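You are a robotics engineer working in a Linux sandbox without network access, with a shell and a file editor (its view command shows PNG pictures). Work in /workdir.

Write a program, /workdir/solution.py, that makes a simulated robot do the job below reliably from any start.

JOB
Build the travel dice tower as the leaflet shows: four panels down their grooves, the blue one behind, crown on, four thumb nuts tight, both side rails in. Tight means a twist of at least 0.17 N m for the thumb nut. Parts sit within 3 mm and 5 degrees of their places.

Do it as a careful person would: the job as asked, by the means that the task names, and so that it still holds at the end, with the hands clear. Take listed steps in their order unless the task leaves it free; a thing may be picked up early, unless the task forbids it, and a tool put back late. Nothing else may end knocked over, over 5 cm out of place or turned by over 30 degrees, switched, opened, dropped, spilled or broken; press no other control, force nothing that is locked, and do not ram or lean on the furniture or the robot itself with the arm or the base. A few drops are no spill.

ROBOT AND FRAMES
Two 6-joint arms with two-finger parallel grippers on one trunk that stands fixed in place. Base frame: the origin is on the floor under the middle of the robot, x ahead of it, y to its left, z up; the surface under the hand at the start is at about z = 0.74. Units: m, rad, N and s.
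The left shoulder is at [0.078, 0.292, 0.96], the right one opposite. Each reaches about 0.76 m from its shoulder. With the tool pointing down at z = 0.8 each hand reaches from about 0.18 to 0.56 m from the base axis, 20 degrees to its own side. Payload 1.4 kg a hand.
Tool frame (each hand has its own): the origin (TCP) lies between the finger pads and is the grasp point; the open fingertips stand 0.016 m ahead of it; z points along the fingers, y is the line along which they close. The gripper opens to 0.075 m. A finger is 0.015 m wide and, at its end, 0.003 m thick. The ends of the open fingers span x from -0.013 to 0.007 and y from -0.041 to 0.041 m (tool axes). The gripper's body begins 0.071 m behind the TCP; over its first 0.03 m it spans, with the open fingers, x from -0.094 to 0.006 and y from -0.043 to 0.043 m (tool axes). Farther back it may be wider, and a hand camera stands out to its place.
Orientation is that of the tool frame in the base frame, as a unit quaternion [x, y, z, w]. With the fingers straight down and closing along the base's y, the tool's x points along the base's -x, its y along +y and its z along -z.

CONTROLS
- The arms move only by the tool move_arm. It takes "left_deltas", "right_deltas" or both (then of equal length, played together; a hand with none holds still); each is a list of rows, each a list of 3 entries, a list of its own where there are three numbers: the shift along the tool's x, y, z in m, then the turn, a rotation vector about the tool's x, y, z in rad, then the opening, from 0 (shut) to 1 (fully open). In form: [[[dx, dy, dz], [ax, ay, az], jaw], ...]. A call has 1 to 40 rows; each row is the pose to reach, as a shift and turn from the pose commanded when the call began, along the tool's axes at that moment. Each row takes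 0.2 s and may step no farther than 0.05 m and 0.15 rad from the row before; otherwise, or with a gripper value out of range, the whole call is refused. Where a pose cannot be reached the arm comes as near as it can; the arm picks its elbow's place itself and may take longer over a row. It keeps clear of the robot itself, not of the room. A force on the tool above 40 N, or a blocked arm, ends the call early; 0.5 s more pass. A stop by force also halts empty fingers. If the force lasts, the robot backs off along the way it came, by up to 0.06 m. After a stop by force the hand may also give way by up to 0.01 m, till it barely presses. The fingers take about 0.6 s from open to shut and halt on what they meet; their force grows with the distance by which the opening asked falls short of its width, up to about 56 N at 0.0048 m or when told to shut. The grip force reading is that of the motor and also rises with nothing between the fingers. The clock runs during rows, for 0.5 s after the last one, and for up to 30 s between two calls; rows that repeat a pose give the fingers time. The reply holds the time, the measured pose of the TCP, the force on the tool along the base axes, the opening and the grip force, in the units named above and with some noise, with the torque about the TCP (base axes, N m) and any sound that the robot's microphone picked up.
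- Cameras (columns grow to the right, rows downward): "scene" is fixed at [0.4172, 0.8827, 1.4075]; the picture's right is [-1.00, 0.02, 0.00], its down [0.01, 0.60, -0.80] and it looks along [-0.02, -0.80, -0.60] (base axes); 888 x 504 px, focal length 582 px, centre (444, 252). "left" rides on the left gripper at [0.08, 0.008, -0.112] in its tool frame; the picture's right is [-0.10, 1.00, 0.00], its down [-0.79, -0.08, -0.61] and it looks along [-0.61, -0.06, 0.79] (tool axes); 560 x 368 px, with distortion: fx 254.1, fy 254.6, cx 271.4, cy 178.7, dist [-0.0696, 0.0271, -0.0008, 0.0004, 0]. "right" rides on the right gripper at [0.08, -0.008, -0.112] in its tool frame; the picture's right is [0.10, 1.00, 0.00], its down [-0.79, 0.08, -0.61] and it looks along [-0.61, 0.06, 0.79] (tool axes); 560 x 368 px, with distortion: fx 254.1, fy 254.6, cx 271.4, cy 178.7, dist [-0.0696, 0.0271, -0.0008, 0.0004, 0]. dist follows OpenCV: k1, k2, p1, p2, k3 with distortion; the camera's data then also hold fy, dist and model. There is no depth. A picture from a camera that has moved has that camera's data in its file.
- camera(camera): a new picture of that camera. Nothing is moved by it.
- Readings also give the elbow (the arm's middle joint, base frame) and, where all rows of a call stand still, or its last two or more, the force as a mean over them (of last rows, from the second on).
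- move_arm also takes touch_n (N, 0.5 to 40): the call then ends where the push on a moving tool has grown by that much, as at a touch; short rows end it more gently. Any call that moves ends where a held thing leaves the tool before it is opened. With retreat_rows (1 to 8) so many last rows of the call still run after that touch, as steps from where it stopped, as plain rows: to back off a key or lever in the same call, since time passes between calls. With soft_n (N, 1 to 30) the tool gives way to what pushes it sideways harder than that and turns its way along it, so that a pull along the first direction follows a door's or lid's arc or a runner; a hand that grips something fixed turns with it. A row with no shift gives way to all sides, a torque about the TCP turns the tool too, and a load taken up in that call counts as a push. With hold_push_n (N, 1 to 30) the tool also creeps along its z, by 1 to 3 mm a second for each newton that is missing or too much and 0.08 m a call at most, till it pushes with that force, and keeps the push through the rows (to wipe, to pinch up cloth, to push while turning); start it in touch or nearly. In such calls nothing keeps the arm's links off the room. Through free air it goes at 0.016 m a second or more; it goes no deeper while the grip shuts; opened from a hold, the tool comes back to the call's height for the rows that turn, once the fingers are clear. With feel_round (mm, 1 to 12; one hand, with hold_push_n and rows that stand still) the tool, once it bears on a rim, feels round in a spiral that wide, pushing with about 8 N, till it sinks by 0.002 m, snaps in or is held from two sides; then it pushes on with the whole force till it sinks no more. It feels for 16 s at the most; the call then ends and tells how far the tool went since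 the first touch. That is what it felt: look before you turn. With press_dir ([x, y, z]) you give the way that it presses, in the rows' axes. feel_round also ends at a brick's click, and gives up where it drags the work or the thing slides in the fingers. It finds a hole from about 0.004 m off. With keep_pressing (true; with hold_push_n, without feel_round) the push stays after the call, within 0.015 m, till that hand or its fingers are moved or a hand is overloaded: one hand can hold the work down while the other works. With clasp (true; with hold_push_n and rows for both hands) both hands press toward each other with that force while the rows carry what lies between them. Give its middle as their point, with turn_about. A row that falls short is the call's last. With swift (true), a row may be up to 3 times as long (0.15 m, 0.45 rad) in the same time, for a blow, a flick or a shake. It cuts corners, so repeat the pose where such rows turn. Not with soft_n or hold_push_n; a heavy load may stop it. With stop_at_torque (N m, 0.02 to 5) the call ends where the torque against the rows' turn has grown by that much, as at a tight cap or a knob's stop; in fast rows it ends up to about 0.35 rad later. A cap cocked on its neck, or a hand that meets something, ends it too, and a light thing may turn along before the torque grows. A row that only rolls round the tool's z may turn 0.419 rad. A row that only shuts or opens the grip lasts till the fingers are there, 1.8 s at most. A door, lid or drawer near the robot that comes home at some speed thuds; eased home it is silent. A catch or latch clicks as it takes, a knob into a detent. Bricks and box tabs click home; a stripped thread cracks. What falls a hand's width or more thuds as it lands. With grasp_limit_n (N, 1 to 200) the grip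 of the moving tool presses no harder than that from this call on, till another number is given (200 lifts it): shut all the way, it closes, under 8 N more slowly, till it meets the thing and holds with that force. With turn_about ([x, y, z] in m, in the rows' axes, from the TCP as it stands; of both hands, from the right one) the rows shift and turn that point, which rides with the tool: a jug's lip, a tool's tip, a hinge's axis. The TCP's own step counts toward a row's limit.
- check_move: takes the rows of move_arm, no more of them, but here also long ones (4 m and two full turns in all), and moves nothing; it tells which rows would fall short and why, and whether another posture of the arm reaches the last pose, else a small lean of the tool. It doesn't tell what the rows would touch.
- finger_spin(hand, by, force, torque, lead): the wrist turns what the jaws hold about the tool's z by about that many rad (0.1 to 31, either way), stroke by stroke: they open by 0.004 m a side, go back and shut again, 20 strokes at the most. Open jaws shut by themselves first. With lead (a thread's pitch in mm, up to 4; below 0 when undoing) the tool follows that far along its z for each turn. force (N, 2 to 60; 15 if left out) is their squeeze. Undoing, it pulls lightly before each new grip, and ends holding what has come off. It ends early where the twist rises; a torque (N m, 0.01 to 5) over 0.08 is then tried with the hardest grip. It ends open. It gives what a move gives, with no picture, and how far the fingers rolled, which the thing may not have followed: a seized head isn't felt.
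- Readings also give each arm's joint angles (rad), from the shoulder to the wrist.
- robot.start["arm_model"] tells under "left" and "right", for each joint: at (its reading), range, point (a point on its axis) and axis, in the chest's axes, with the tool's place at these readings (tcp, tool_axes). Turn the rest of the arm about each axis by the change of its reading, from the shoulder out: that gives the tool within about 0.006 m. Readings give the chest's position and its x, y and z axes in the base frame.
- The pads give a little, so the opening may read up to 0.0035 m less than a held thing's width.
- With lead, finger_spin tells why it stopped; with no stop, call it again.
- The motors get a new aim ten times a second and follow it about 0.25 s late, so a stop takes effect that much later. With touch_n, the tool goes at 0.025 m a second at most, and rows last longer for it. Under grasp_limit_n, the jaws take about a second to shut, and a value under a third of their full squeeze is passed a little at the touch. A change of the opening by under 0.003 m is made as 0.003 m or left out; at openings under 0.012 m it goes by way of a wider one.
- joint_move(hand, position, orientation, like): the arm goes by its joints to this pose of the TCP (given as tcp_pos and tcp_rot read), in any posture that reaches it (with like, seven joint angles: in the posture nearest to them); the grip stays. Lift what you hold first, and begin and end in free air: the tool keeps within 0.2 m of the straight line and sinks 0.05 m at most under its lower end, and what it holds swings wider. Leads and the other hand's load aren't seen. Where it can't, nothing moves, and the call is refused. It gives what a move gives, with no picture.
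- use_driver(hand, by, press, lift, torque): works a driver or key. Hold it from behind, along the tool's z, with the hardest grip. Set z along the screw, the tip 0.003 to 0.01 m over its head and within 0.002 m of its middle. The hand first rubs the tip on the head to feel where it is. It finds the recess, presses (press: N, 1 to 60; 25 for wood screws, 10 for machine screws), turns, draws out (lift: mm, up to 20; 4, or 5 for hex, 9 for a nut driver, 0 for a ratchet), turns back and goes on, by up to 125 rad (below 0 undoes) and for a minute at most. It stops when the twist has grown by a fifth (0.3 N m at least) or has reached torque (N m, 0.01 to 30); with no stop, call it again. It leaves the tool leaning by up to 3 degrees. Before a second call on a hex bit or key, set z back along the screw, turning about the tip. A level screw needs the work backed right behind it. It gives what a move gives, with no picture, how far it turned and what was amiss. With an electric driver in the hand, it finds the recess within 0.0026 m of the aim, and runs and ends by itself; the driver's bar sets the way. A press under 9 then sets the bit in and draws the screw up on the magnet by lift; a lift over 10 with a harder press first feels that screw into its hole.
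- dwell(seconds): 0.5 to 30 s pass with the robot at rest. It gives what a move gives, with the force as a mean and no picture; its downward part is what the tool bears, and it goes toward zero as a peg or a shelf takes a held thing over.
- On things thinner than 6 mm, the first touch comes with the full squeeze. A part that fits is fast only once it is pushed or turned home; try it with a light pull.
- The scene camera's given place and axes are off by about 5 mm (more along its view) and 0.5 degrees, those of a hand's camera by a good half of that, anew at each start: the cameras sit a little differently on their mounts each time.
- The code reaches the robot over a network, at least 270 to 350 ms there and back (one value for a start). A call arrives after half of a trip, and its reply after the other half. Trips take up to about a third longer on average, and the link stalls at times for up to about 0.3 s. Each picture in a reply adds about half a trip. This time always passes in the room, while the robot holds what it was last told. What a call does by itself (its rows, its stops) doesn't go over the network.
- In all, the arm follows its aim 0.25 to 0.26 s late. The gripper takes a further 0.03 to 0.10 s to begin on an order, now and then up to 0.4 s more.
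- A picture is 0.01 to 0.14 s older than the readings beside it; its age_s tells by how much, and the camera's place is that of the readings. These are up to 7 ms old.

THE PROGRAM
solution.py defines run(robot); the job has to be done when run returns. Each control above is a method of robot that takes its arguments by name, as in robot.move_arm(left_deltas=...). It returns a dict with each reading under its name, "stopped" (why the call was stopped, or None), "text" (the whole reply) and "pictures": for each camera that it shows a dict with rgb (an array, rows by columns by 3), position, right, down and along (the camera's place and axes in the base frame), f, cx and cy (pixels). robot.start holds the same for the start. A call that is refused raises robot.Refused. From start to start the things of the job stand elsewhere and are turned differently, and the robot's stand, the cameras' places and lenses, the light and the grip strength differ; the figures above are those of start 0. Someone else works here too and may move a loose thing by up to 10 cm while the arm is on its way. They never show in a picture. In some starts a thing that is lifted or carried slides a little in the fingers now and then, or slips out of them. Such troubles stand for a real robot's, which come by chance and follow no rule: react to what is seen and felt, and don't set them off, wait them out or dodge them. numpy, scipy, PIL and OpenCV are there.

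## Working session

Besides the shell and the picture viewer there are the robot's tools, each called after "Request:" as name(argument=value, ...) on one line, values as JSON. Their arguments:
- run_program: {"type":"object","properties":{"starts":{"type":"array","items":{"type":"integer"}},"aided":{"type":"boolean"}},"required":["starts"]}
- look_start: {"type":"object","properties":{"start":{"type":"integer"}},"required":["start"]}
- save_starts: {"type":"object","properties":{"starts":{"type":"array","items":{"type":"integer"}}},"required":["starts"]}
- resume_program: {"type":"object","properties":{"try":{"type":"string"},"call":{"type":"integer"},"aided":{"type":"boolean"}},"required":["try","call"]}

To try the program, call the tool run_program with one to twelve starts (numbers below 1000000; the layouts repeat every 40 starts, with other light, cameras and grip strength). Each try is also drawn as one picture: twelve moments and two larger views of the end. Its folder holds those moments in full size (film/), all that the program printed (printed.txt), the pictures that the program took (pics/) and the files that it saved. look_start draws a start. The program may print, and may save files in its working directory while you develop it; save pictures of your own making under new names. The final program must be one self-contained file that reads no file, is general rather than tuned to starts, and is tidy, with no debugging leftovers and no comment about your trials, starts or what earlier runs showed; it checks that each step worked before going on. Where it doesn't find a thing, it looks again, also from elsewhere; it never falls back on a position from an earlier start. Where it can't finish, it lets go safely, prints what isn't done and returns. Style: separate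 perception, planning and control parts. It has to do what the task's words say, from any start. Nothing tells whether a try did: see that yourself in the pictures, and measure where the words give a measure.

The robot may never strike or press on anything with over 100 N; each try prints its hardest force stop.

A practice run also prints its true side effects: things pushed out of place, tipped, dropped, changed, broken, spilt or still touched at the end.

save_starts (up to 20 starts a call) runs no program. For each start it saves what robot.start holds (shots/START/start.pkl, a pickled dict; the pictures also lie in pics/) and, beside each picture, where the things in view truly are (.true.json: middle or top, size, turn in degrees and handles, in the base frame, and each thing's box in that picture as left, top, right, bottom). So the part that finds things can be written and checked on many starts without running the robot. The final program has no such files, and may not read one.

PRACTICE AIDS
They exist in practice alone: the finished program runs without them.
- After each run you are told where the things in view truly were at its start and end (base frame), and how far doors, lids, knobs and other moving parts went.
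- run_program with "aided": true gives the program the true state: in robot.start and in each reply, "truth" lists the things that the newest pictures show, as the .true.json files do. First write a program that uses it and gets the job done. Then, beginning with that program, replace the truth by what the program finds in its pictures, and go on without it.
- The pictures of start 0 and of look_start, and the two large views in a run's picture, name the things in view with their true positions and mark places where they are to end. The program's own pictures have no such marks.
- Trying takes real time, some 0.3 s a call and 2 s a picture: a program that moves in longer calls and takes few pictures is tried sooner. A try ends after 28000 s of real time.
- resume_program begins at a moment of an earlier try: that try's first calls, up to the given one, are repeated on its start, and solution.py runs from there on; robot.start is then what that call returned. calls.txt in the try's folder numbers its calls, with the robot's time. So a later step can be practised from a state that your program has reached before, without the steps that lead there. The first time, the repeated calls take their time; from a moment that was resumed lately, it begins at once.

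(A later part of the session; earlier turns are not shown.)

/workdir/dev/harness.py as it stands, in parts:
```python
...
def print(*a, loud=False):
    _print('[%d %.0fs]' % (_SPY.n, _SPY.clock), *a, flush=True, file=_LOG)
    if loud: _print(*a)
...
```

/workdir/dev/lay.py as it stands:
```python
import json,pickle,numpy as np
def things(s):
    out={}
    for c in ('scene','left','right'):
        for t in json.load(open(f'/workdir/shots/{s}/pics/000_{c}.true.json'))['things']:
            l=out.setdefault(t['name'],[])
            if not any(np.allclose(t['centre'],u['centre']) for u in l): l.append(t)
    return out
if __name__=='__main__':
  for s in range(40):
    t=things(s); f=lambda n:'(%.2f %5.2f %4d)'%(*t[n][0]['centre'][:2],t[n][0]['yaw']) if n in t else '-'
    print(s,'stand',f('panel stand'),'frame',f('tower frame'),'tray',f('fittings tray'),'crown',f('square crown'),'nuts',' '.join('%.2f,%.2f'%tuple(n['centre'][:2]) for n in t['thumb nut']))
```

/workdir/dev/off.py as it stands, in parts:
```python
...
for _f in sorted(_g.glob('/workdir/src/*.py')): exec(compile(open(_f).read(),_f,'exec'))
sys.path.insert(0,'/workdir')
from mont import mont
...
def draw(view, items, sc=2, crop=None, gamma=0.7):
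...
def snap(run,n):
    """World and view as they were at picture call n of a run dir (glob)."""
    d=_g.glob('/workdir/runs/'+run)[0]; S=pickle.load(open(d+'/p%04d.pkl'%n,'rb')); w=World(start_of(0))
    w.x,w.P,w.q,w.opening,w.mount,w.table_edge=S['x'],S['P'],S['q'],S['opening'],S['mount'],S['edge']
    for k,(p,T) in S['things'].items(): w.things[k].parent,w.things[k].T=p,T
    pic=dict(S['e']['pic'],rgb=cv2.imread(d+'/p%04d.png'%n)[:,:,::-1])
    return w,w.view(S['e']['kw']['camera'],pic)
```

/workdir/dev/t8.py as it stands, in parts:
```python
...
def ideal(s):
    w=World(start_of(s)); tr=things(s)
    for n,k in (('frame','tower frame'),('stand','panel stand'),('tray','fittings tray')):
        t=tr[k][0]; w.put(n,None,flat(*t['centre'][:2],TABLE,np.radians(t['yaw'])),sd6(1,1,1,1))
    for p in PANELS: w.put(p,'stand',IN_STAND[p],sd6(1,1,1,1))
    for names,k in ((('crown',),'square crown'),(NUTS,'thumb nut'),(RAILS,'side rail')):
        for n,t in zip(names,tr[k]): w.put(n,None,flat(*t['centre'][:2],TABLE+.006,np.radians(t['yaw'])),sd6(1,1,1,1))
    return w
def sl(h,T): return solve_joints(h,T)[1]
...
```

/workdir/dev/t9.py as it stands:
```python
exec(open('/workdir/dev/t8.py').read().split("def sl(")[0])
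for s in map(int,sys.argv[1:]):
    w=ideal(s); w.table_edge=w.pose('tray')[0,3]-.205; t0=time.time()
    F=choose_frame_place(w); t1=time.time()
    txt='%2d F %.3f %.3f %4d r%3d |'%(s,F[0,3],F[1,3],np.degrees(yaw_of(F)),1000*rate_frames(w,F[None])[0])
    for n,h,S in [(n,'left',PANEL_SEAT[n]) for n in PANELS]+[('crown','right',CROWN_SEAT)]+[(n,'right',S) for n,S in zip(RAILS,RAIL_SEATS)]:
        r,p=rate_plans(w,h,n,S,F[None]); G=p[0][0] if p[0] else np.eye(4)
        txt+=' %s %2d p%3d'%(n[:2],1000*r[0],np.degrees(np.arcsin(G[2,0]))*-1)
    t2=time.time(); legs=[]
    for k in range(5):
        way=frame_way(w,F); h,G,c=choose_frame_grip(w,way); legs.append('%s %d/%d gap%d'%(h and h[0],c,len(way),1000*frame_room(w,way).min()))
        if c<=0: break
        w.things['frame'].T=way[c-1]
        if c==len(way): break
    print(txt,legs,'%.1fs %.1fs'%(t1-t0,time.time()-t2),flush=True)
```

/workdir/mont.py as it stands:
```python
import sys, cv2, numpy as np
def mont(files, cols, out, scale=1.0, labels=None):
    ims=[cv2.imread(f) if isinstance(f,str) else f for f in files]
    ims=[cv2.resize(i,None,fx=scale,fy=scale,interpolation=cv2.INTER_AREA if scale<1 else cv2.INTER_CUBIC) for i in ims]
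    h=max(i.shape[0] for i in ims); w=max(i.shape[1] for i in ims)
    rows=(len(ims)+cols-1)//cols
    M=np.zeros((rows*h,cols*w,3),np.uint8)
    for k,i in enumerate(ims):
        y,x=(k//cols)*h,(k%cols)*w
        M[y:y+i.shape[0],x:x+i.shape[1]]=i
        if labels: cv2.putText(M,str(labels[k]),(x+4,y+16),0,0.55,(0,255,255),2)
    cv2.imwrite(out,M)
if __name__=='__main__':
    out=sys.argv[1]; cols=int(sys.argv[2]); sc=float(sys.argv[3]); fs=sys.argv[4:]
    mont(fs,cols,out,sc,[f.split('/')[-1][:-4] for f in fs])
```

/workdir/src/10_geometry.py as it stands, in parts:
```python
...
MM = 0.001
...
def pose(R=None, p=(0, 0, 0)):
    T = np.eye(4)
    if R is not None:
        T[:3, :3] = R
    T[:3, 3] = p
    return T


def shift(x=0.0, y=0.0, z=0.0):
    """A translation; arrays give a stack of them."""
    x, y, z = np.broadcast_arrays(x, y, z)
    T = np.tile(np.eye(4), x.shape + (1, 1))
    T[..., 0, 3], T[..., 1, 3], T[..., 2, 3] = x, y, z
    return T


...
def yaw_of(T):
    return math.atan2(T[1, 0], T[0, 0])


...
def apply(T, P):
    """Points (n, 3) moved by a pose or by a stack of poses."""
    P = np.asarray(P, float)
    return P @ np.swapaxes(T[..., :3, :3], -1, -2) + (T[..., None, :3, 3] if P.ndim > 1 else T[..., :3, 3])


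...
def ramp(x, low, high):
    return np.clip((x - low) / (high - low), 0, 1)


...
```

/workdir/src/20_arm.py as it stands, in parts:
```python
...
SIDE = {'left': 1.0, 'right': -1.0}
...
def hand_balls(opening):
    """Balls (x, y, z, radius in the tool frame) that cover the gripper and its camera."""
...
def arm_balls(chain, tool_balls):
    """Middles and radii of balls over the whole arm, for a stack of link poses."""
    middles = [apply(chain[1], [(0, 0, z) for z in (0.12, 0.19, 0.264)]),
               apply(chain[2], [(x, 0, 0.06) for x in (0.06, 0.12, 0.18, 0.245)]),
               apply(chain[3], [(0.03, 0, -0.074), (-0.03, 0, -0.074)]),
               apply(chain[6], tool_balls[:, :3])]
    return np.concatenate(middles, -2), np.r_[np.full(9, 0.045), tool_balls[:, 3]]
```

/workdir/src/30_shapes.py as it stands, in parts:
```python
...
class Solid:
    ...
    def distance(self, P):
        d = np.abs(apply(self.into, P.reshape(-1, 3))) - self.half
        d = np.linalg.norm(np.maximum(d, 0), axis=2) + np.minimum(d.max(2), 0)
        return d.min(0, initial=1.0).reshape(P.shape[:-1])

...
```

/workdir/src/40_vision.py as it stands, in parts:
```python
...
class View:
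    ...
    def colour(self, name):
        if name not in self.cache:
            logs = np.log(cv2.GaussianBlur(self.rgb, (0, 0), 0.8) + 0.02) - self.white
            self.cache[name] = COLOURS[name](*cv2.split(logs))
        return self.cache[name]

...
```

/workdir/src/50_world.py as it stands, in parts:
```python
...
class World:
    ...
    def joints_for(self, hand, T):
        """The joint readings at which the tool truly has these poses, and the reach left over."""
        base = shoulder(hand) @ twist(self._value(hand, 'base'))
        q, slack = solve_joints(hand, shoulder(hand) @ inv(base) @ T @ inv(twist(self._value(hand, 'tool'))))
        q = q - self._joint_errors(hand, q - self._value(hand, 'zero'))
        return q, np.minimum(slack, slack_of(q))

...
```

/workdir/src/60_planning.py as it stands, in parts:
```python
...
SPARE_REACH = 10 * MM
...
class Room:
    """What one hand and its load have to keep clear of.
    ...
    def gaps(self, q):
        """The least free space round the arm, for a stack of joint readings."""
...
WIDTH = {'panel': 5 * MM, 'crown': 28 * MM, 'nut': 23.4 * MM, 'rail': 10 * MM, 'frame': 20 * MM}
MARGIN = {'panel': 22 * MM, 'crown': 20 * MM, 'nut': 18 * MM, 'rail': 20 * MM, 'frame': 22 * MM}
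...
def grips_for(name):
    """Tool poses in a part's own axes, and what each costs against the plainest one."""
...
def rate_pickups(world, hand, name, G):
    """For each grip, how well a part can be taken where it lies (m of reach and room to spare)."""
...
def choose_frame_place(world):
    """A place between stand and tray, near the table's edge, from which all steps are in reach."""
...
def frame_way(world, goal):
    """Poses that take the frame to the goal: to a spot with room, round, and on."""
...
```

```bash
cd /workdir && python dev/lay.py | cut -c1-120; cat > /tmp/a.py <<'E'
import sys; sys.path.insert(0,'/workdir/dev')
exec(open('/workdir/dev/t8.py').read().split("def sl(")[0])
for s in (5,36):
    w=ideal(s); w.table_edge=w.pose('tray')[0,3]-.205
    F=choose_frame_place(w); way=frame_way(w,F)
    G,cost=grips_for('frame')
    balls = hand_balls(WIDTH['frame'] + MARGIN['frame'])
    clear = (w.things['frame'].shape.distance(apply(G, balls[:, :3])) - balls[:, 3]).min(1) > 4 * MM
    G=G[clear]
    poses = np.concatenate([w.pose('frame')[None], way])
    print(s,w.pose('frame')[:2,3],np.degrees(yaw_of(w.pose('frame'))),[ (p[:2,3].round(3),round(np.degrees(yaw_of(p)))) for p in way[::3]])
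    for hand in SIDE:
        room = Room(w, hand, ['frame'], WIDTH['frame'], partner=False)
        q, slack = w.joints_for(hand, shift(0, 0, 0.02) @ poses[:, None] @ G)
        rp=rate_pickups(w,hand,'frame',G)
        ok=np.flatnonzero(slack[0]>SPARE_REACH)
        print(hand,len(G),len(ok),(rp>0.005).sum(), np.sort(rp)[-5:])
        for g in ok[:10]: print('   ',G[g][:3,3],slack[:4,g],rp[g],room.gaps(q[:4,g]))
E
python /tmp/a.py
```

```text
0 stand (0.43  0.40  -92) frame (0.44  0.12  -27) tray (0.46 -0.17  -95) crown (0.49 -0.12  -95) nuts 0.53,-0.23 0.52,-0
1 stand (0.35  0.28  -99) frame (0.41 -0.02 -175) tray (0.39 -0.28  -89) crown (0.41 -0.23  -89) nuts 0.46,-0.33 0.46,-0
2 stand (0.49  0.20  -90) frame (0.46 -0.09    4) tray (0.51 -0.38  -92) crown (0.53 -0.32  -92) nuts 0.57,-0.42 0.57,-0
3 stand (0.47  0.36 -117) frame (0.51  0.08 -169) tray (0.51 -0.22  -82) crown (0.52 -0.17  -82) nuts 0.57,-0.26 0.58,-0
4 stand (0.48  0.35 -101) frame (0.49  0.09   11) tray (0.48 -0.22  -82) crown (0.50 -0.16  -82) nuts 0.55,-0.26 0.56,-0
5 stand (0.47  0.24  -96) frame (0.52 -0.03 -162) tray (0.50 -0.33  -84) crown (0.52 -0.28  -84) nuts 0.58,-0.36 0.57,-0
6 stand (0.36  0.31  -99) frame (0.39  0.03 -114) tray (0.40 -0.28  -92) crown (0.43 -0.22  -92) nuts 0.47,-0.33 0.47,-0
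7 stand (0.34  0.35  -90) frame (0.32  0.08   65) tray (0.35 -0.23  -90) crown (0.37 -0.17  -90) nuts 0.40,-0.26 0.41,-0
8 stand (0.44  0.25  -90) frame (0.45 -0.02 -117) tray (0.46 -0.32  -90) crown (0.48 -0.27  -90) nuts 0.51,-0.39 0.51,-0
9 stand (0.47  0.40  -89) frame (0.46  0.16   14) tray (0.49 -0.18  -96) crown (0.52 -0.13  -96) nuts 0.55,-0.23 0.55,-0
10 stand (0.39  0.40  -90) frame (0.38  0.12   21) tray (0.42 -0.17  -91) crown (0.44 -0.12  -91) nuts 0.48,-0.22 0.48,-
11 stand (0.32  0.24  -91) frame (0.33 -0.03 -159) tray (0.34 -0.31  -85) crown (0.36 -0.26  -85) nuts 0.41,-0.35 0.41,-
12 stand (0.40  0.26 -101) frame (0.45 -0.02  -89) tray (0.43 -0.33  -88) crown (0.45 -0.27  -88) nuts 0.49,-0.37 0.50,-
13 stand (0.46  0.34  -78) frame (0.45  0.09   21) tray (0.50 -0.23  -90) crown (0.52 -0.17  -90) nuts 0.56,-0.27 0.56,-
14 stand (0.38  0.34  -78) frame (0.40  0.08  -28) tray (0.42 -0.23  -91) crown (0.44 -0.17  -91) nuts 0.48,-0.27 0.49,-
15 stand (0.44  0.21  -94) frame (0.52 -0.09   -6) tray (0.49 -0.37  -90) crown (0.51 -0.32  -90) nuts 0.55,-0.42 0.55,-
16 stand (0.39  0.25  -90) frame (0.35 -0.02   49) tray (0.41 -0.31  -88) crown (0.43 -0.26  -88) nuts 0.46,-0.38 0.47,-
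17 stand (0.46  0.40  -94) frame (0.53  0.12  -92) tray (0.52 -0.18  -93) crown (0.54 -0.13  -93) nuts 0.57,-0.23 0.57,-
18 stand (0.37  0.23  -83) frame (0.38 -0.04 -141) tray (0.40 -0.33  -90) crown (0.42 -0.27  -90) nuts 0.46,-0.37 0.46,-
19 stand (0.33  0.34  -93) frame (0.35  0.06  158) tray (0.36 -0.22  -84) crown (0.38 -0.17  -84) nuts 0.42,-0.26 0.43,-
20 stand (0.37  0.29  -95) frame (0.36 -0.01  164) tray (0.41 -0.28  -87) crown (0.43 -0.23  -87) nuts 0.48,-0.33 0.48,-
21 stand (0.43  0.33  -78) frame (0.39  0.06  -17) tray (0.46 -0.23  -78) crown (0.47 -0.17  -78) nuts 0.52,-0.26 0.54,-
22 stand (0.39  0.34  -85) frame (0.34  0.07  -44) tray (0.39 -0.23  -92) crown (0.42 -0.18  -92) nuts 0.46,-0.26 0.45,-
23 stand (0.42  0.25  -91) frame (0.43 -0.01  148) tray (0.45 -0.32  -88) crown (0.48 -0.28  -87) nuts 0.52,-0.37 0.52,-
24 stand (0.39  0.35  -90) frame (0.37  0.08  -72) tray (0.39 -0.23  -94) crown (0.42 -0.17  -94) nuts 0.45,-0.28 0.44,-
25 stand (0.29  0.29  -89) frame (0.32  0.03  165) tray (0.35 -0.27 -106) crown (0.39 -0.23 -106) nuts 0.40,-0.34 0.38,-
26 stand (0.43  0.20  -89) frame (0.44 -0.05 -163) tray (0.45 -0.37  -86) crown (0.47 -0.31  -86) nuts 0.51,-0.41 0.52,-
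27 stand (0.40  0.35  -89) frame (0.48  0.08  -76) tray (0.46 -0.21  -88) crown (0.48 -0.16  -88) nuts 0.52,-0.26 0.54,-
28 stand (0.39  0.25  -90) frame (0.41 -0.02  104) tray (0.38 -0.33  -84) crown (0.40 -0.28  -84) nuts 0.45,-0.37 0.46,-
29 stand (0.44  0.35  -90) frame (0.41  0.07  129) tray (0.46 -0.22  -91) crown (0.48 -0.17  -91) nuts 0.52,-0.27 0.53,-
30 stand (0.37  0.40  -92) frame (0.33  0.12  -75) tray (0.41 -0.18  -84) crown (0.43 -0.13  -84) nuts 0.48,-0.22 0.48,-
31 stand (0.35  0.31  -92) frame (0.34  0.04   96) tray (0.39 -0.26  -90) crown (0.42 -0.20   76) nuts 0.45,-0.31 0.45,-
32 stand (0.47  0.31  -90) frame (0.46  0.04  135) tray (0.51 -0.26  -95) crown (0.54 -0.21  -95) nuts 0.57,-0.31 0.56,-
33 stand (0.49  0.34  -84) frame (0.54  0.06   31) tray (0.54 -0.23  -91) crown (0.55 -0.16  -91) nuts 0.60,-0.28 0.60,-
34 stand (0.48  0.33  -82) frame (0.47  0.05 -172) tray (0.50 -0.23  -86) crown (0.52 -0.18  -86) nuts 0.56,-0.28 0.57,-
35 stand (0.48  0.18  -84) frame (0.51 -0.09  -78) tray (0.50 -0.38  -90) crown (0.52 -0.32  -90) nuts 0.56,-0.42 0.56,-
36 stand (0.48  0.28  -82) frame (0.52  0.03 -174) tray (0.50 -0.28  -89) crown (0.52 -0.23  -89) nuts 0.56,-0.32 0.56,-
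37 stand (0.34  0.29  -85) frame (0.41 -0.02  -11) tray (0.40 -0.28  -93) crown (0.42 -0.23  -93) nuts 0.45,-0.33 0.45,-
38 stand (0.43  0.25  -91) frame (0.38 -0.02  -66) tray (0.44 -0.33  -93) crown (0.46 -0.28  -93) nuts 0.51,-0.37 0.50,-
39 stand (0.44  0.39  -79) frame (0.39  0.18  180) tray (0.43 -0.18  -91) crown (0.45 -0.12  -91) nuts 0.51,-0.23 0.49,-
5 [ 0.519 -0.028] -162.0 [(array([ 0.511, -0.029]), -160), (array([ 0.486, -0.031]), -152), (array([ 0.461, -0.033]), -145), (array([ 0.444, -0.035]), -136), (array([ 0.444, -0.035]), -123), (array([ 0.444, -0.035]), -110), (array([ 0.435, -0.033]), -100), (array([ 0.409, -0.026]), -96), (array([ 0.383, -0.019]), -92)]
left 176 21 0 [-0.002 -0.002 -0.     0.001  0.005]
    [-0.1   -0.045  0.133] [0.03  0.047 0.063 0.08 ] -0.0002852166825805993 [ 0.007 -0.007 -0.016 -0.012]
    [-0.1   -0.045  0.133] [0.054 0.072 0.089 0.106] -0.0018572826182271154 [ 0.003 -0.014 -0.031 -0.022]
    [-0.1   -0.045  0.133] [0.077 0.095 0.105 0.112] 0.0007164179967511872 [ 0.004 -0.013 -0.03  -0.03 ]
    [-0.1   -0.045  0.133] [0.012 0.018 0.024 0.029] -0.002294259483141421 [ 0.003  0.001 -0.001 -0.002]
    [-0.1   -0.045  0.133] [0.038 0.043 0.047 0.051] -0.01439795888493024 [-0.002 -0.002 -0.003 -0.003]
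    [-0.009 -0.045  0.133] [0.02  0.03  0.04  0.049] -0.0051031352849694785 [0.002 0.001 0.    0.001]
    [-0.009 -0.045  0.133] [0.048 0.059 0.07  0.08 ] -0.0016107821426879203 [0.003 0.003 0.004 0.005]
    [-0.009 -0.045  0.133] [0.075 0.088 0.1   0.111] 0.004559414487422414 [0.005 0.006 0.007 0.007]
    [-0.009 -0.045  0.133] [0.102 0.116 0.129 0.142] -0.005666202746680079 [ 0.006 -0.007 -0.015 -0.014]
    [-0.009 -0.045  0.133] [0.121 0.127 0.135 0.142] -0.050403262324590144 [ 0.002 -0.014 -0.03  -0.026]
right 176 15 5 [0.009 0.011 0.017 0.017 0.019]
    [-0.1   -0.045  0.133] [0.036 0.045 0.054 0.063] -0.018804896639196815 [-0.003 -0.004 -0.004 -0.004]
    [-0.1    0.045  0.133] [0.023 0.028 0.034 0.04 ] 0.009021777763665815 [0.006 0.005 0.004 0.003]
    [-0.1    0.045  0.133] [0.056 0.062 0.068 0.074] 0.0017528262073031823 [0.004 0.004 0.003 0.003]
    [-0.009 -0.045  0.133] [0.015 0.024 0.033 0.041] -0.019478403432647874 [-0.003 -0.004 -0.004 -0.004]
    [-0.009 -0.045  0.133] [0.05  0.059 0.068 0.077] -0.01985358236343327 [-0.003 -0.002 -0.     0.002]
    [-0.009 -0.045  0.133] [0.084 0.094 0.103 0.113] -0.009761844257702814 [0.001 0.003 0.005 0.007]
    [-0.009 -0.045  0.133] [0.117 0.127 0.137 0.147] -0.0006907202818564936 [0.005 0.007 0.009 0.011]
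    [-0.009 -0.045  0.133] [0.148 0.159 0.169 0.164] 0.0035170988901128217 [0.007 0.009 0.011 0.012]
    [-0.009 -0.045  0.133] [0.148 0.144 0.14  0.136] 0.0013054489987311905 [0.007 0.008 0.01  0.012]
    [-0.009  0.045  0.133] [0.035 0.041 0.047 0.052] 0.0007911504567601427 [0.004 0.003 0.003 0.004]
36 [0.517 0.029] -174.0 [(array([0.514, 0.027]), -170), (array([0.506, 0.019]), -159), (array([0.501, 0.014]), -147), (array([0.501, 0.014]), -134), (array([0.501, 0.014]), -120), (array([0.492, 0.014]), -110), (array([0.465, 0.013]), -108), (array([0.437, 0.012]), -105), (array([0.41 , 0.011]), -103), (array([0.383, 0.01 ]), -100)]
left 176 28 11 [0.013 0.015 0.015 0.017 0.018]
    [-0.1   -0.045  0.133] [0.024 0.046 0.067 0.08 ] 0.018270235627390774 [ 0.018  0.002 -0.013 -0.029]
    [-0.1   -0.045  0.133] [0.039 0.042 0.044 0.046] 0.003307351427548554 [0.004 0.004 0.003 0.003]
    [-0.1   -0.045  0.133] [0.07  0.072 0.073 0.074] -0.0001812100018950876 [0.003 0.003 0.003 0.003]
    [-0.1    0.045  0.133] [0.015 0.012 0.008 0.004] -0.007285258943334099 [0.001 0.002 0.003 0.005]
    [-0.009 -0.045  0.133] [0.024 0.032 0.039 0.047] 0.009525875769709683 [0.007 0.005 0.005 0.005]
    [-0.009 -0.045  0.133] [0.042 0.052 0.062 0.071] 0.011145450969732693 [0.007 0.007 0.006 0.007]
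    [-0.009 -0.045  0.133] [0.06  0.072 0.085 0.096] 0.007509486532934874 [0.008 0.008 0.008 0.007]
    [-0.009 -0.045  0.133] [0.077 0.093 0.107 0.121] -0.009114599186011948 [ 0.005 -0.001 -0.012 -0.016]
    [-0.009 -0.045  0.133] [0.086 0.092 0.099 0.108] -0.060035035745485875 [ 0.    -0.006 -0.022 -0.033]
    [-0.009 -0.045  0.133] [0.065 0.073 0.081 0.091] -0.10880506211429859 [-0.019 -0.012 -0.022 -0.034]
right 176 17 6 [0.015 0.016 0.021 0.023 0.026]
    [-0.1    0.045  0.133] [0.037 0.039 0.041 0.042] -0.010535544099715332 [-0. -0. -0. -0.]
    [-0.009 -0.045  0.133] [0.03  0.039 0.049 0.058] -0.030096519653768743 [-0.007 -0.007 -0.006 -0.005]
    [-0.009 -0.045  0.133] [0.059 0.07  0.08  0.09 ] -0.028967018278410556 [-0.006 -0.005 -0.003 -0.001]
    [-0.009 -0.045  0.133] [0.087 0.098 0.11  0.12 ] -0.025207331644422355 [-0.004 -0.002 -0.001  0.001]
    [-0.009 -0.045  0.133] [0.111 0.124 0.135 0.146] -0.023828230330268006 [-0.003 -0.002 -0.     0.001]
    [-0.009  0.045  0.133] [ 0.032  0.018  0.005 -0.008] 0.02622120003364492 [0.014 0.018 0.024 0.028]
    [-0.009  0.045  0.133] [ 0.023  0.012  0.001 -0.011] 0.016213107999705212 [0.013 0.017 0.024 0.026]
    [-0.009  0.045  0.133] [ 0.012  0.004 -0.005 -0.014] 0.005170397065891619 [0.014 0.019 0.023 0.023]
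    [-0.009  0.045  0.133] [0.015 0.017 0.019 0.021] -0.011988102103742833 [-0.001 -0.001 -0.    -0.   ]
    [-0.009  0.045  0.133] [0.047 0.051 0.054 0.056] -0.014915721610376511 [-0.001 -0.001 -0.     0.   ]
```

```bash
cd /workdir && sed -i 's/for z in (0.12, 0.19, 0.264)/for z in (0.16, 0.21, 0.264)/' src/20_arm.py && export PYTHONPATH=/workdir/dev && (python dev/t9.py $(seq 0 19) > /tmp/o1 & python dev/t9.py $(seq 20 39) > /tmp/o2; wait; cat /tmp/o1 /tmp/o2)
```

```text
Traceback (most recent call last):
  File "/workdir/dev/t9.py", line 1, in <module>
    exec(open('/workdir/dev/t8.py').read().split("def sl(")[0])
    ~~~~^^^^^^^^^^^^^^^^^^^^^^^^^^^^^^^^^^^^^^^^^^^^^^^^^^^^^^^
  File "<string>", line 1, in <module>
  File "<string>", line 3, in <module>
  File "/workdir/src/10_geometry.py", line 12, in <module>
    import cv2
ModuleNotFoundError: No module named 'cv2'
Traceback (most recent call last):
  File "/workdir/dev/t9.py", line 1, in <module>
    exec(open('/workdir/dev/t8.py').read().split("def sl(")[0])
    ~~~~^^^^^^^^^^^^^^^^^^^^^^^^^^^^^^^^^^^^^^^^^^^^^^^^^^^^^^^
  File "<string>", line 1, in <module>
  File "<string>", line 3, in <module>
  File "/workdir/src/10_geometry.py", line 12, in <module>
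    import cv2
ModuleNotFoundError: No module named 'cv2'
```

```bash
cd /workdir && echo $PYTHONPATH; (python dev/t9.py $(seq 0 19) > /tmp/o1 & python dev/t9.py $(seq 20 39) > /tmp/o2; wait; cat /tmp/o1 /tmp/o2)
```

```text
 0 F 0.350 0.112  -80 r 28 | ye 39 p 11 re 36 p 17 bl 38 p 28 cl 37 p 22 cr 37 p 34 ra 37 p 34 ra 37 p 34 ['l 19/19 gap15'] 1.2s 0.5s
 1 F 0.293 -0.006  -90 r 31 | ye 38 p 17 re 38 p 22 bl 38 p 22 cl 38 p 17 cr 39 p  5 ra 37 p 34 ra 37 p 34 ['r 26/26 gap9'] 1.2s 0.5s
 2 F 0.397 -0.053 -100 r  5 | ye 14 p 22 re 24 p 34 bl  3 p-22 cl 37 p 34 cr 39 p 11 ra 37 p 34 ra 37 p 34 ['r 26/26 gap22'] 1.5s 0.6s
 3 F 0.372 0.087  -90 r 21 | ye 39 p 11 re 18 p  5 bl 26 p 34 cl 37 p 34 cr 37 p 34 ra 37 p 34 ra 37 p 34 ['r 28/28 gap16'] 1.5s 0.4s
 4 F 0.351 0.048  -90 r 28 | ye 39 p 11 re 26 p 11 bl 29 p 34 cl 38 p 22 cr 38 p 22 ra 37 p 34 ra 37 p 34 ['l 30/30 gap15'] 1.7s 0.6s
 5 F 0.366 -0.015  -90 r 17 | ye 37 p 17 re 34 p 28 bl 13 p 28 cl 38 p 22 cr 39 p 11 ra 37 p 34 ra 37 p 34 ['r 27/27 gap22'] 1.8s 0.4s
 6 F 0.293 0.039  -90 r 31 | ye 39 p 11 re 38 p 17 bl 38 p 22 cl 38 p 17 cr 39 p 11 ra 37 p 34 ra 37 p 34 ['l 12/12 gap27'] 1.7s 0.4s
 7 F 0.293 0.058  -90 r 30 | ye 39 p 11 re 38 p 17 bl 38 p 28 cl 38 p 22 cr 38 p 17 ra 37 p 28 ra 37 p 34 ['l 41/41 gap18'] 1.5s 0.7s
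 8 F 0.328 -0.017  -90 r 31 | ye 38 p 17 re 38 p 22 bl 28 p 22 cl 38 p 17 cr 39 p  5 ra 37 p 34 ra 37 p 34 ['l 14/14 gap17'] 1.6s 0.4s
 9 F 0.382 0.108  -80 r 28 | ye 39 p 11 re 25 p 11 bl 28 p 34 cl 37 p 22 cr 30 p 34 ra 37 p 34 ra 37 p 34 ['l 25/25 gap13'] 1.3s 0.5s
10 F 0.313 0.109  -80 r 28 | ye 39 p 11 re 38 p 17 bl 38 p 28 cl 38 p 22 cr 38 p 28 ra 37 p 34 ra 37 p 34 ['l 26/26 gap14'] 1.6s 0.6s
11 F 0.293 -0.030  -90 r 31 | ye 38 p 17 re 38 p 22 bl 38 p 22 cl 38 p 17 cr 39 p  5 ra 37 p 34 ra 37 p 34 ['l 22/22 gap8'] 1.1s 0.5s
12 F 0.299 -0.024  -90 r 31 | ye 38 p 17 re 38 p 22 bl 38 p 22 cl 38 p 17 cr 39 p  5 ra 37 p 34 ra 37 p 34 ['r 16/16 gap35'] 2.1s 0.3s
13 F 0.397 0.079  -90 r 25 | ye 38 p 11 re 38 p 17 bl 22 p-22 cl 37 p 34 cr 37 p 34 ra 37 p 34 ra 37 p 34 ['l 31/31 gap15'] 1.1s 0.7s
14 F 0.293 0.052  -90 r 31 | ye 39 p 11 re 38 p 17 bl 38 p 22 cl 38 p 17 cr 38 p 17 ra 37 p 34 ra 37 p 34 ['l 25/25 gap14'] 1.1s 0.6s
15 F 0.358 -0.048  -90 r 23 | ye 22 p 17 re 38 p 22 bl 20 p 28 cl 38 p 22 cr 39 p  5 ra 37 p 34 ra 37 p 34 ['r 25/25 gap16'] 1.7s 0.5s
16 F 0.293 -0.024  -90 r 31 | ye 38 p 17 re 38 p 22 bl 38 p 22 cl 38 p 17 cr 39 p  5 ra 37 p 34 ra 37 p 34 ['l 37/37 gap17'] 1.3s 0.8s
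17 F 0.382 0.104  -90 r 28 | ye 39 p 11 re 29 p 11 bl 27 p-28 cl 36 p 45 cr 33 p 34 ra 37 p 34 ra 37 p 34 ['l 16/16 gap17'] 1.3s 0.3s
18 F 0.313 -0.039 -100 r 31 | ye 38 p 17 re 38 p 17 bl 37 p 34 cl 38 p 22 cr 39 p  5 ra 37 p 34 ra 37 p 34 ['l 16/16 gap12'] 1.1s 0.3s
19 F 0.293 0.068  -90 r 30 | ye 39 p 11 re 38 p 17 bl 38 p 28 cl 38 p 22 cr 38 p 17 ra 37 p 34 ra 37 p 34 ['r 29/29 gap10'] 1.1s 0.6s
20 F 0.293 0.037  -90 r 31 | ye 39 p 11 re 38 p 17 bl 38 p 22 cl 38 p 17 cr 39 p 11 ra 37 p 34 ra 37 p 34 ['r 29/29 gap20'] 1.4s 0.6s
21 F 0.342 0.037  -80 r 29 | ye 38 p 17 re 38 p 22 bl 33 p 22 cl 38 p 17 cr 38 p 17 ra 37 p 34 ra 37 p 34 ['l 18/18 gap10'] 1.2s 0.5s
22 F 0.293 0.053  -90 r 31 | ye 39 p 11 re 38 p 17 bl 38 p 22 cl 38 p 17 cr 38 p 17 ra 37 p 34 ra 37 p 34 ['l 17/17 gap17'] 1.3s 0.5s
23 F 0.319 -0.016  -90 r 31 | ye 38 p 17 re 38 p 22 bl 37 p 22 cl 38 p 17 cr 39 p  5 ra 37 p 34 ra 37 p 34 ['r 33/33 gap22'] 1.6s 0.6s
24 F 0.293 0.058  -90 r 30 | ye 39 p 11 re 38 p 17 bl 38 p 28 cl 38 p 22 cr 38 p 17 ra 37 p 34 ra 37 p 34 ['l 9/9 gap17'] 1.5s 0.3s
25 F 0.293 0.028  -90 r 31 | ye 39 p 11 re 38 p 22 bl 38 p 22 cl 38 p 17 cr 39 p 11 ra 37 p 34 ra 37 p 34 ['r 34/34 gap17'] 1.1s 0.5s
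26 F 0.336 -0.051 -100 r 31 | ye 34 p 17 re 38 p 22 bl 35 p 40 cl 38 p 22 cr 39 p  5 ra 37 p 34 ra 37 p 34 ['r 22/22 gap14'] 1.4s 0.4s
27 F 0.345 0.077  -80 r 28 | ye 39 p 11 re 38 p 17 bl 38 p 22 cl 38 p 17 cr 38 p 28 ra 37 p 34 ra 37 p 34 ['l 14/14 gap22'] 1.3s 0.4s
28 F 0.293 -0.020  -90 r 31 | ye 38 p 17 re 38 p 22 bl 38 p 22 cl 38 p 17 cr 39 p  5 ra 37 p 34 ra 36 p 22 ['r 32/44 gap21', 'l 12/12 gap23'] 1.9s 1.2s
29 F 0.323 0.060  -90 r 28 | ye 39 p 11 re 38 p 17 bl 38 p 28 cl 38 p 22 cr 38 p 17 ra 37 p 34 ra 37 p 34 ['l 36/36 gap18'] 1.5s 0.7s
30 F 0.313 0.094  -80 r 28 | ye 39 p 11 re 37 p 22 bl 38 p 22 cl 38 p 17 cr 38 p 22 ra 37 p 34 ra 37 p 34 ['l 4/4 gap20'] 1.8s 0.3s
31 F 0.293 0.042  -90 r 31 | ye 39 p 11 re 38 p 17 bl 38 p 22 cl 38 p 17 cr 39 p 11 ra 37 p 34 ra 37 p 34 ['l 41/45 gap17', 'l 4/4 gap25'] 1.4s 1.2s
32 F 0.377 0.030  -90 r 22 | ye 38 p 17 re 30 p 28 bl 19 p 34 cl 38 p 22 cr 38 p 22 ra 37 p 34 ra 37 p 34 ['r 34/34 gap13'] 1.2s 0.5s
33 F 0.411 0.063  -90 r 14 | ye 38 p 17 re 20 p 34 bl 11 p-28 cl 37 p 28 cr 36 p 34 ra 37 p 34 ra 37 p 34 ['l 32/32 gap15'] 1.2s 0.5s
34 F 0.397 0.069  -90 r 17 | ye 38 p 17 re 31 p 28 bl 14 p-22 cl 38 p 28 cr 37 p 34 ra 37 p 34 ra 37 p 34 ['l 22/22 gap12'] 1.3s 0.4s
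35 F 0.387 -0.077 -100 r 13 | ye 10 p 22 re 28 p 34 bl 33 p 57 cl 37 p 34 cr 39 p 11 ra 37 p 34 ra 37 p 34 ['r 13/13 gap14'] 1.1s 0.3s
36 F 0.383 0.010 -100 r 15 | ye 38 p 17 re 29 p 28 bl 12 p-22 cl 37 p 34 cr 38 p 22 ra 37 p 34 ra 37 p 34 ['r 28/28 gap10'] 1.2s 0.4s
37 F 0.293 0.023  -90 r 31 | ye 39 p 11 re 38 p 22 bl 38 p 22 cl 38 p 17 cr 39 p 11 ra 37 p 28 ra 37 p 34 ['l 27/27 gap15'] 1.2s 0.6s
38 F 0.305 -0.020  -90 r 31 | ye 38 p 17 re 38 p 22 bl 34 p 22 cl 38 p 17 cr 39 p  5 ra 37 p 34 ra 37 p 34 ['l 9/9 gap21'] 1.6s 0.4s
39 F 0.315 0.105  -80 r 28 | ye 39 p 11 re 38 p 17 bl 36 p 28 cl 38 p 22 cr 38 p 28 ra 37 p 34 ra 37 p 34 ['l 29/29 gap12'] 1.4s 0.5s
```

View /workdir/v/m.png

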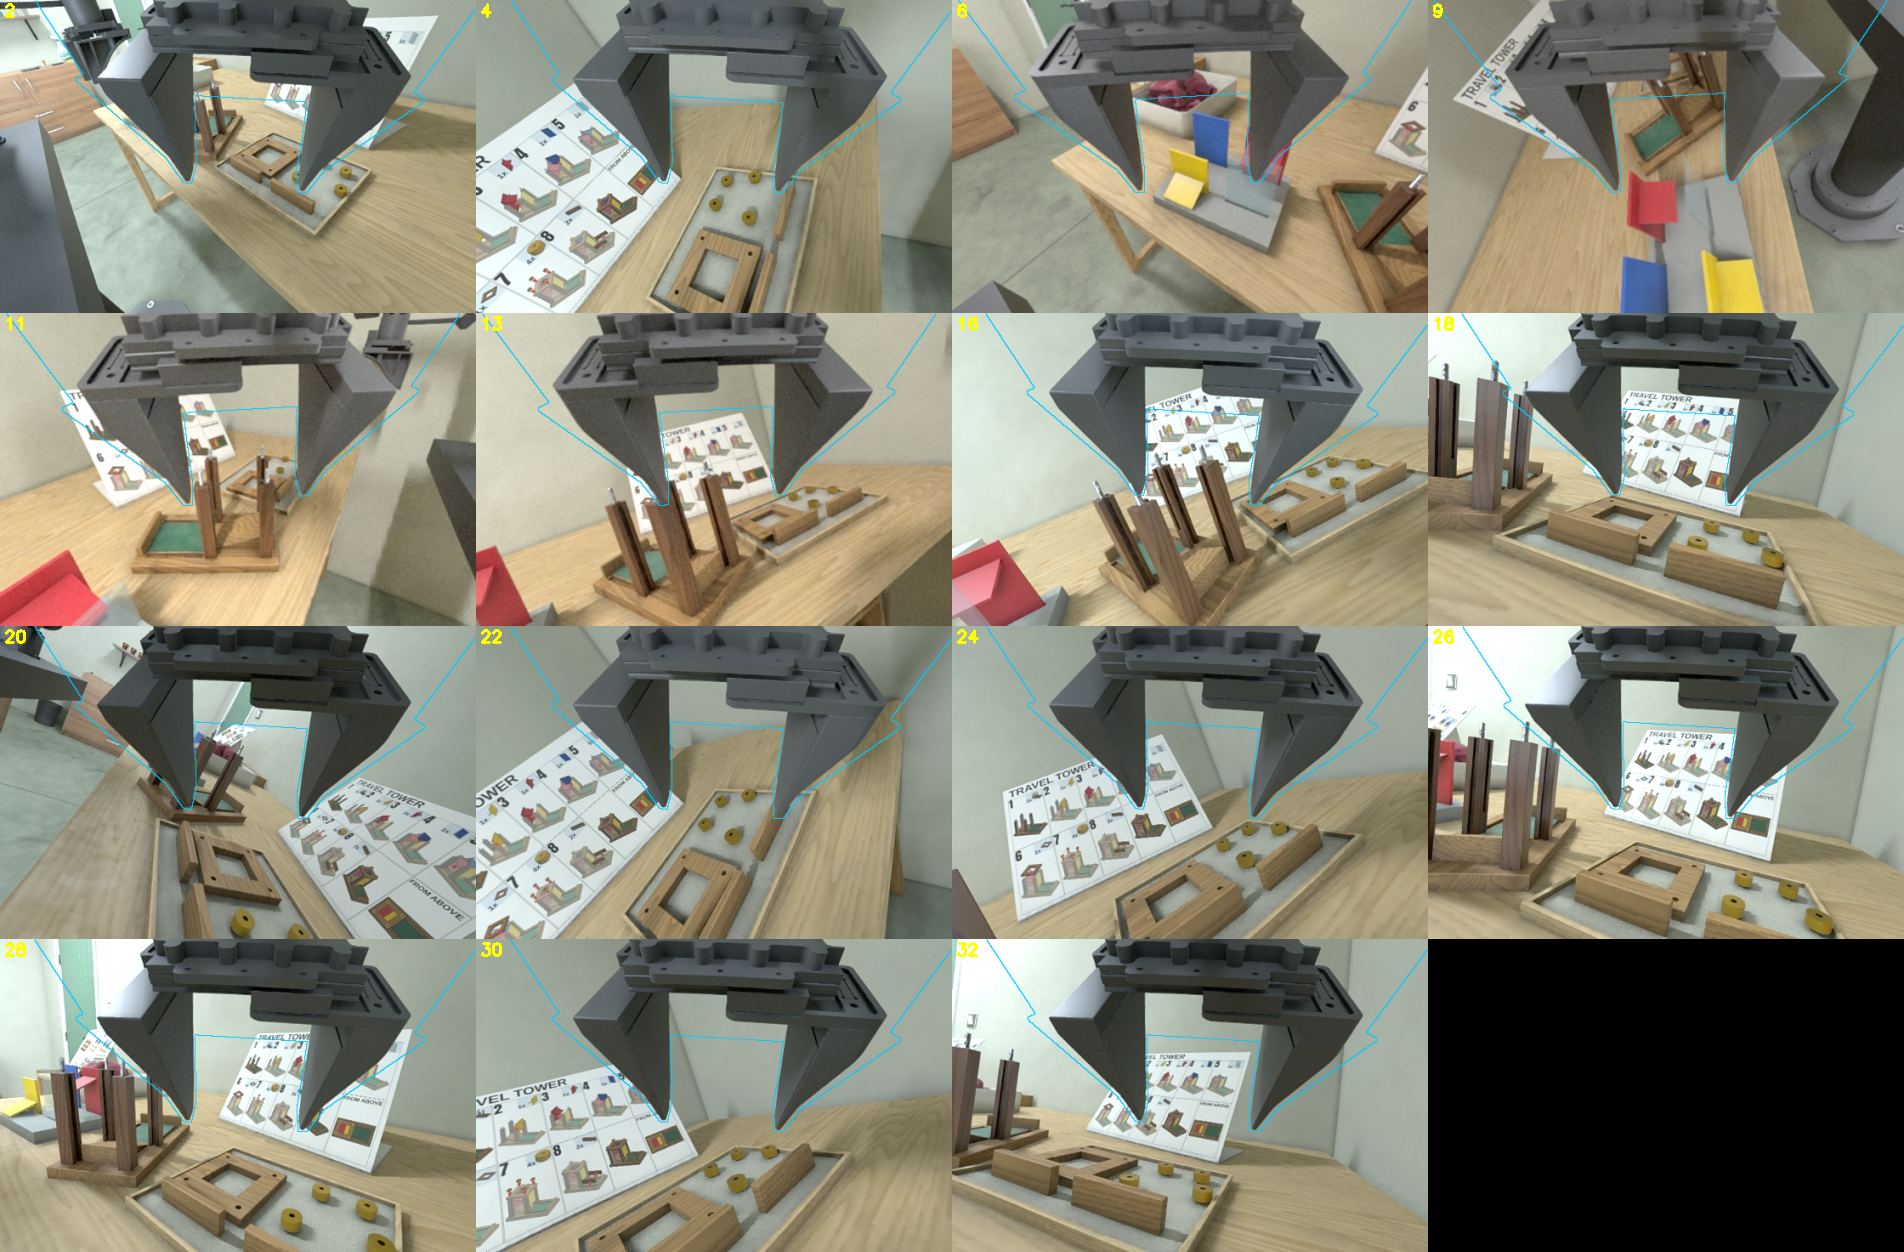

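```bash
cd /workdir && cat > /tmp/a.py <<'E'
exec(open('/workdir/dev/off.py').read()); from lay import things
ims=[]
for run,s in (('010_start33',33),('010_start0',0),('010_start11',11),('010_start12',12)):
  for f in sorted(_g.glob('/workdir/runs/'+run+'/p[0-9]*.png')):
    n=int(f[-8:-4]); w,v=snap(run,n)
    if v.hand!='right' or n<15 or n>26: continue
    logs=np.log(cv2.GaussianBlur(v.rgb,(0,0),.8)+.02)-v.white; r,g,b=cv2.split(logs)
    im=np.dstack([ramp(g-b,.3,1.2),ramp(g-r,-.7,0),v.colour('brass')])
    ims+= [draw(v,[],1),np.ascontiguousarray((255*np.dstack([ramp(g-b,.3,1.2)]*3)).astype(np.uint8)[::-1,::-1]), np.ascontiguousarray((255*np.dstack([ramp(g-b-.9*(r-g),0,.8)]*3)).astype(np.uint8)[::-1,::-1])]
mont(ims[:24],6,'/workdir/v/m.png',.6)
E
python /tmp/a.py
```

```text
Traceback (most recent call last):
  File "/tmp/a.py", line 1, in <module>
    exec(open('/workdir/dev/off.py').read()); from lay import things
                                              ^^^^^^^^^^^^^^^^^^^^^^
ModuleNotFoundError: No module named 'lay'
```

View /workdir/v/m.png

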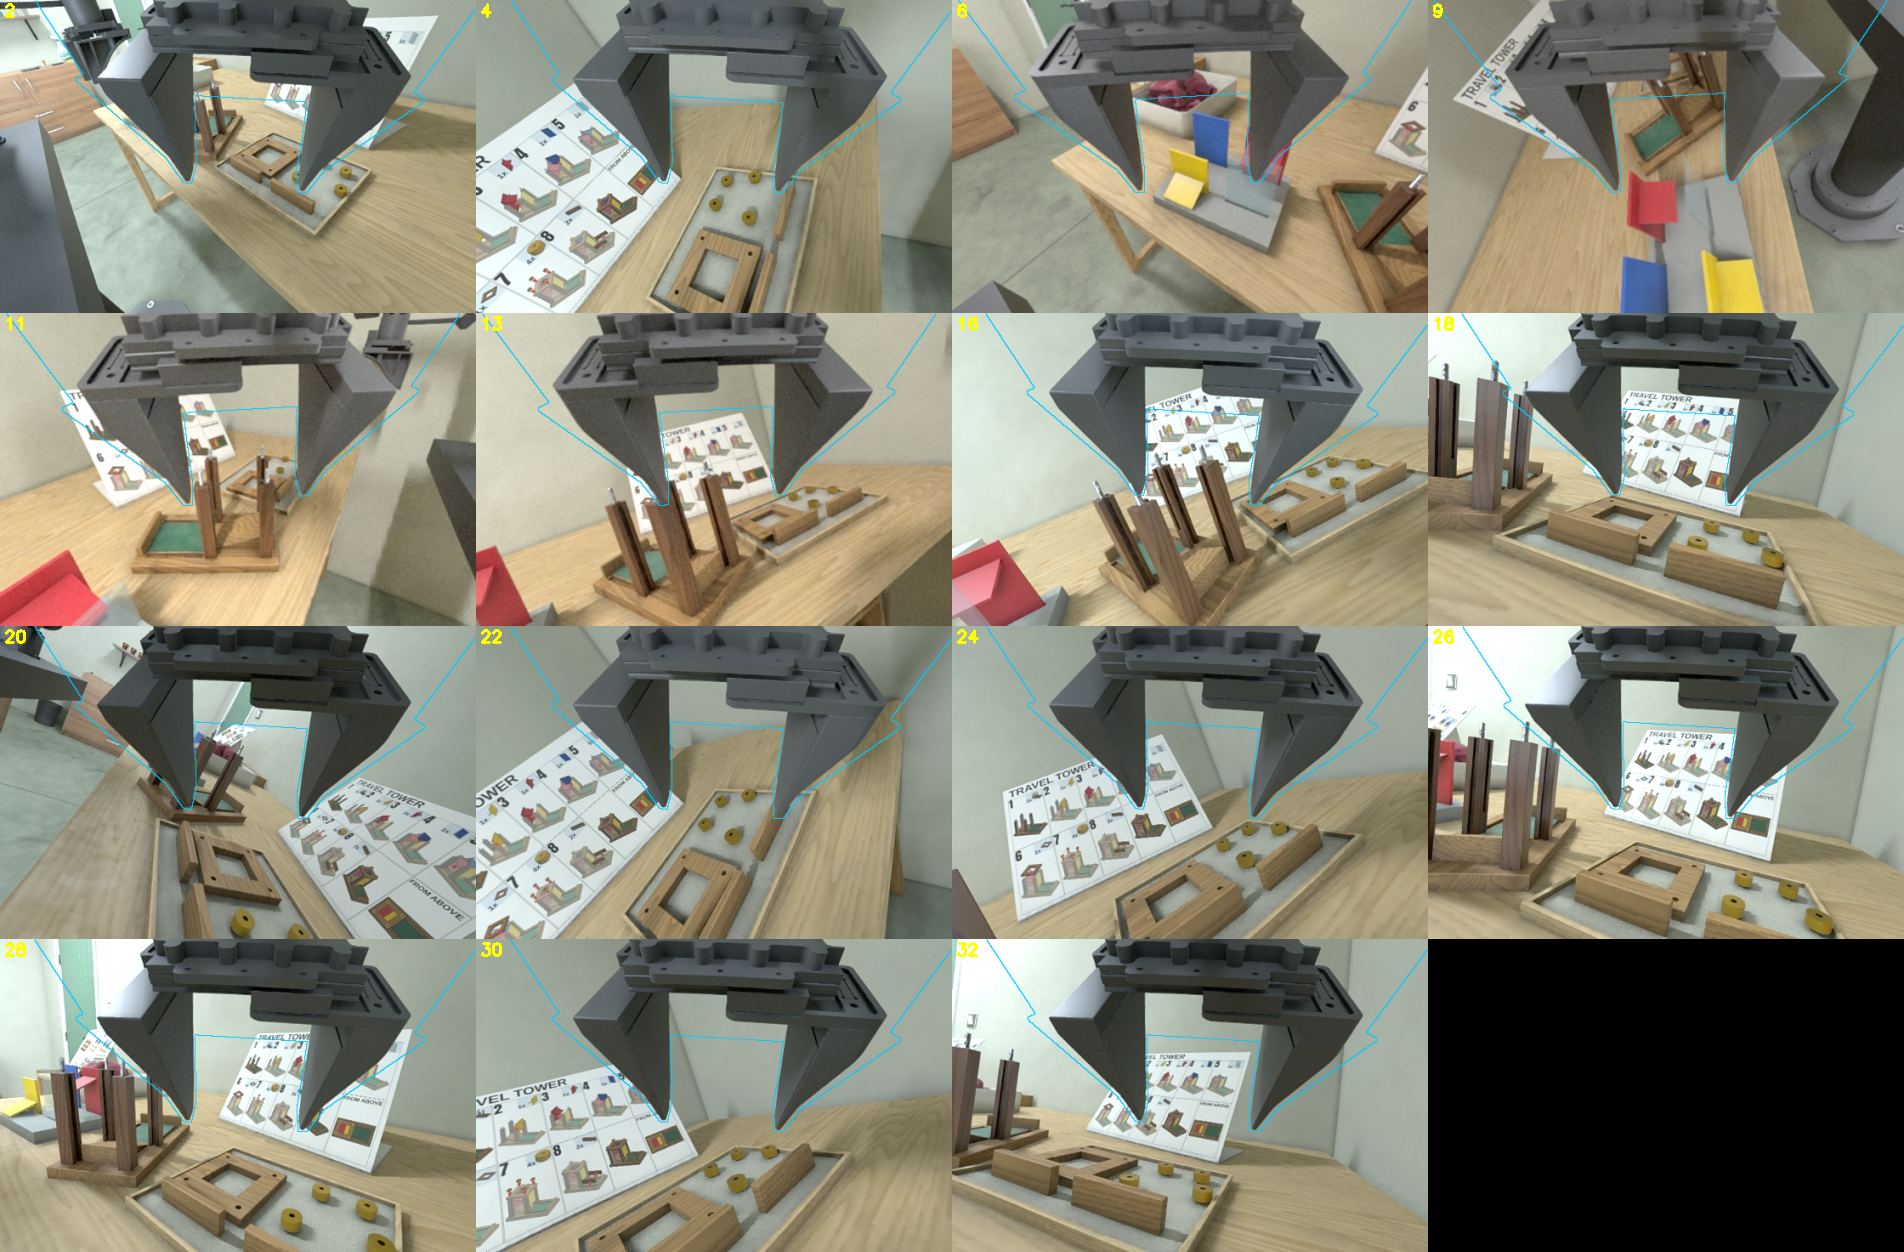

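```bash
cd /workdir && sed -i "s#sys.path.insert(0,'/workdir')#sys.path[:0]=['/workdir','/workdir/dev']#" dev/off.py && python /tmp/a.py
```

```text
(no output)
```

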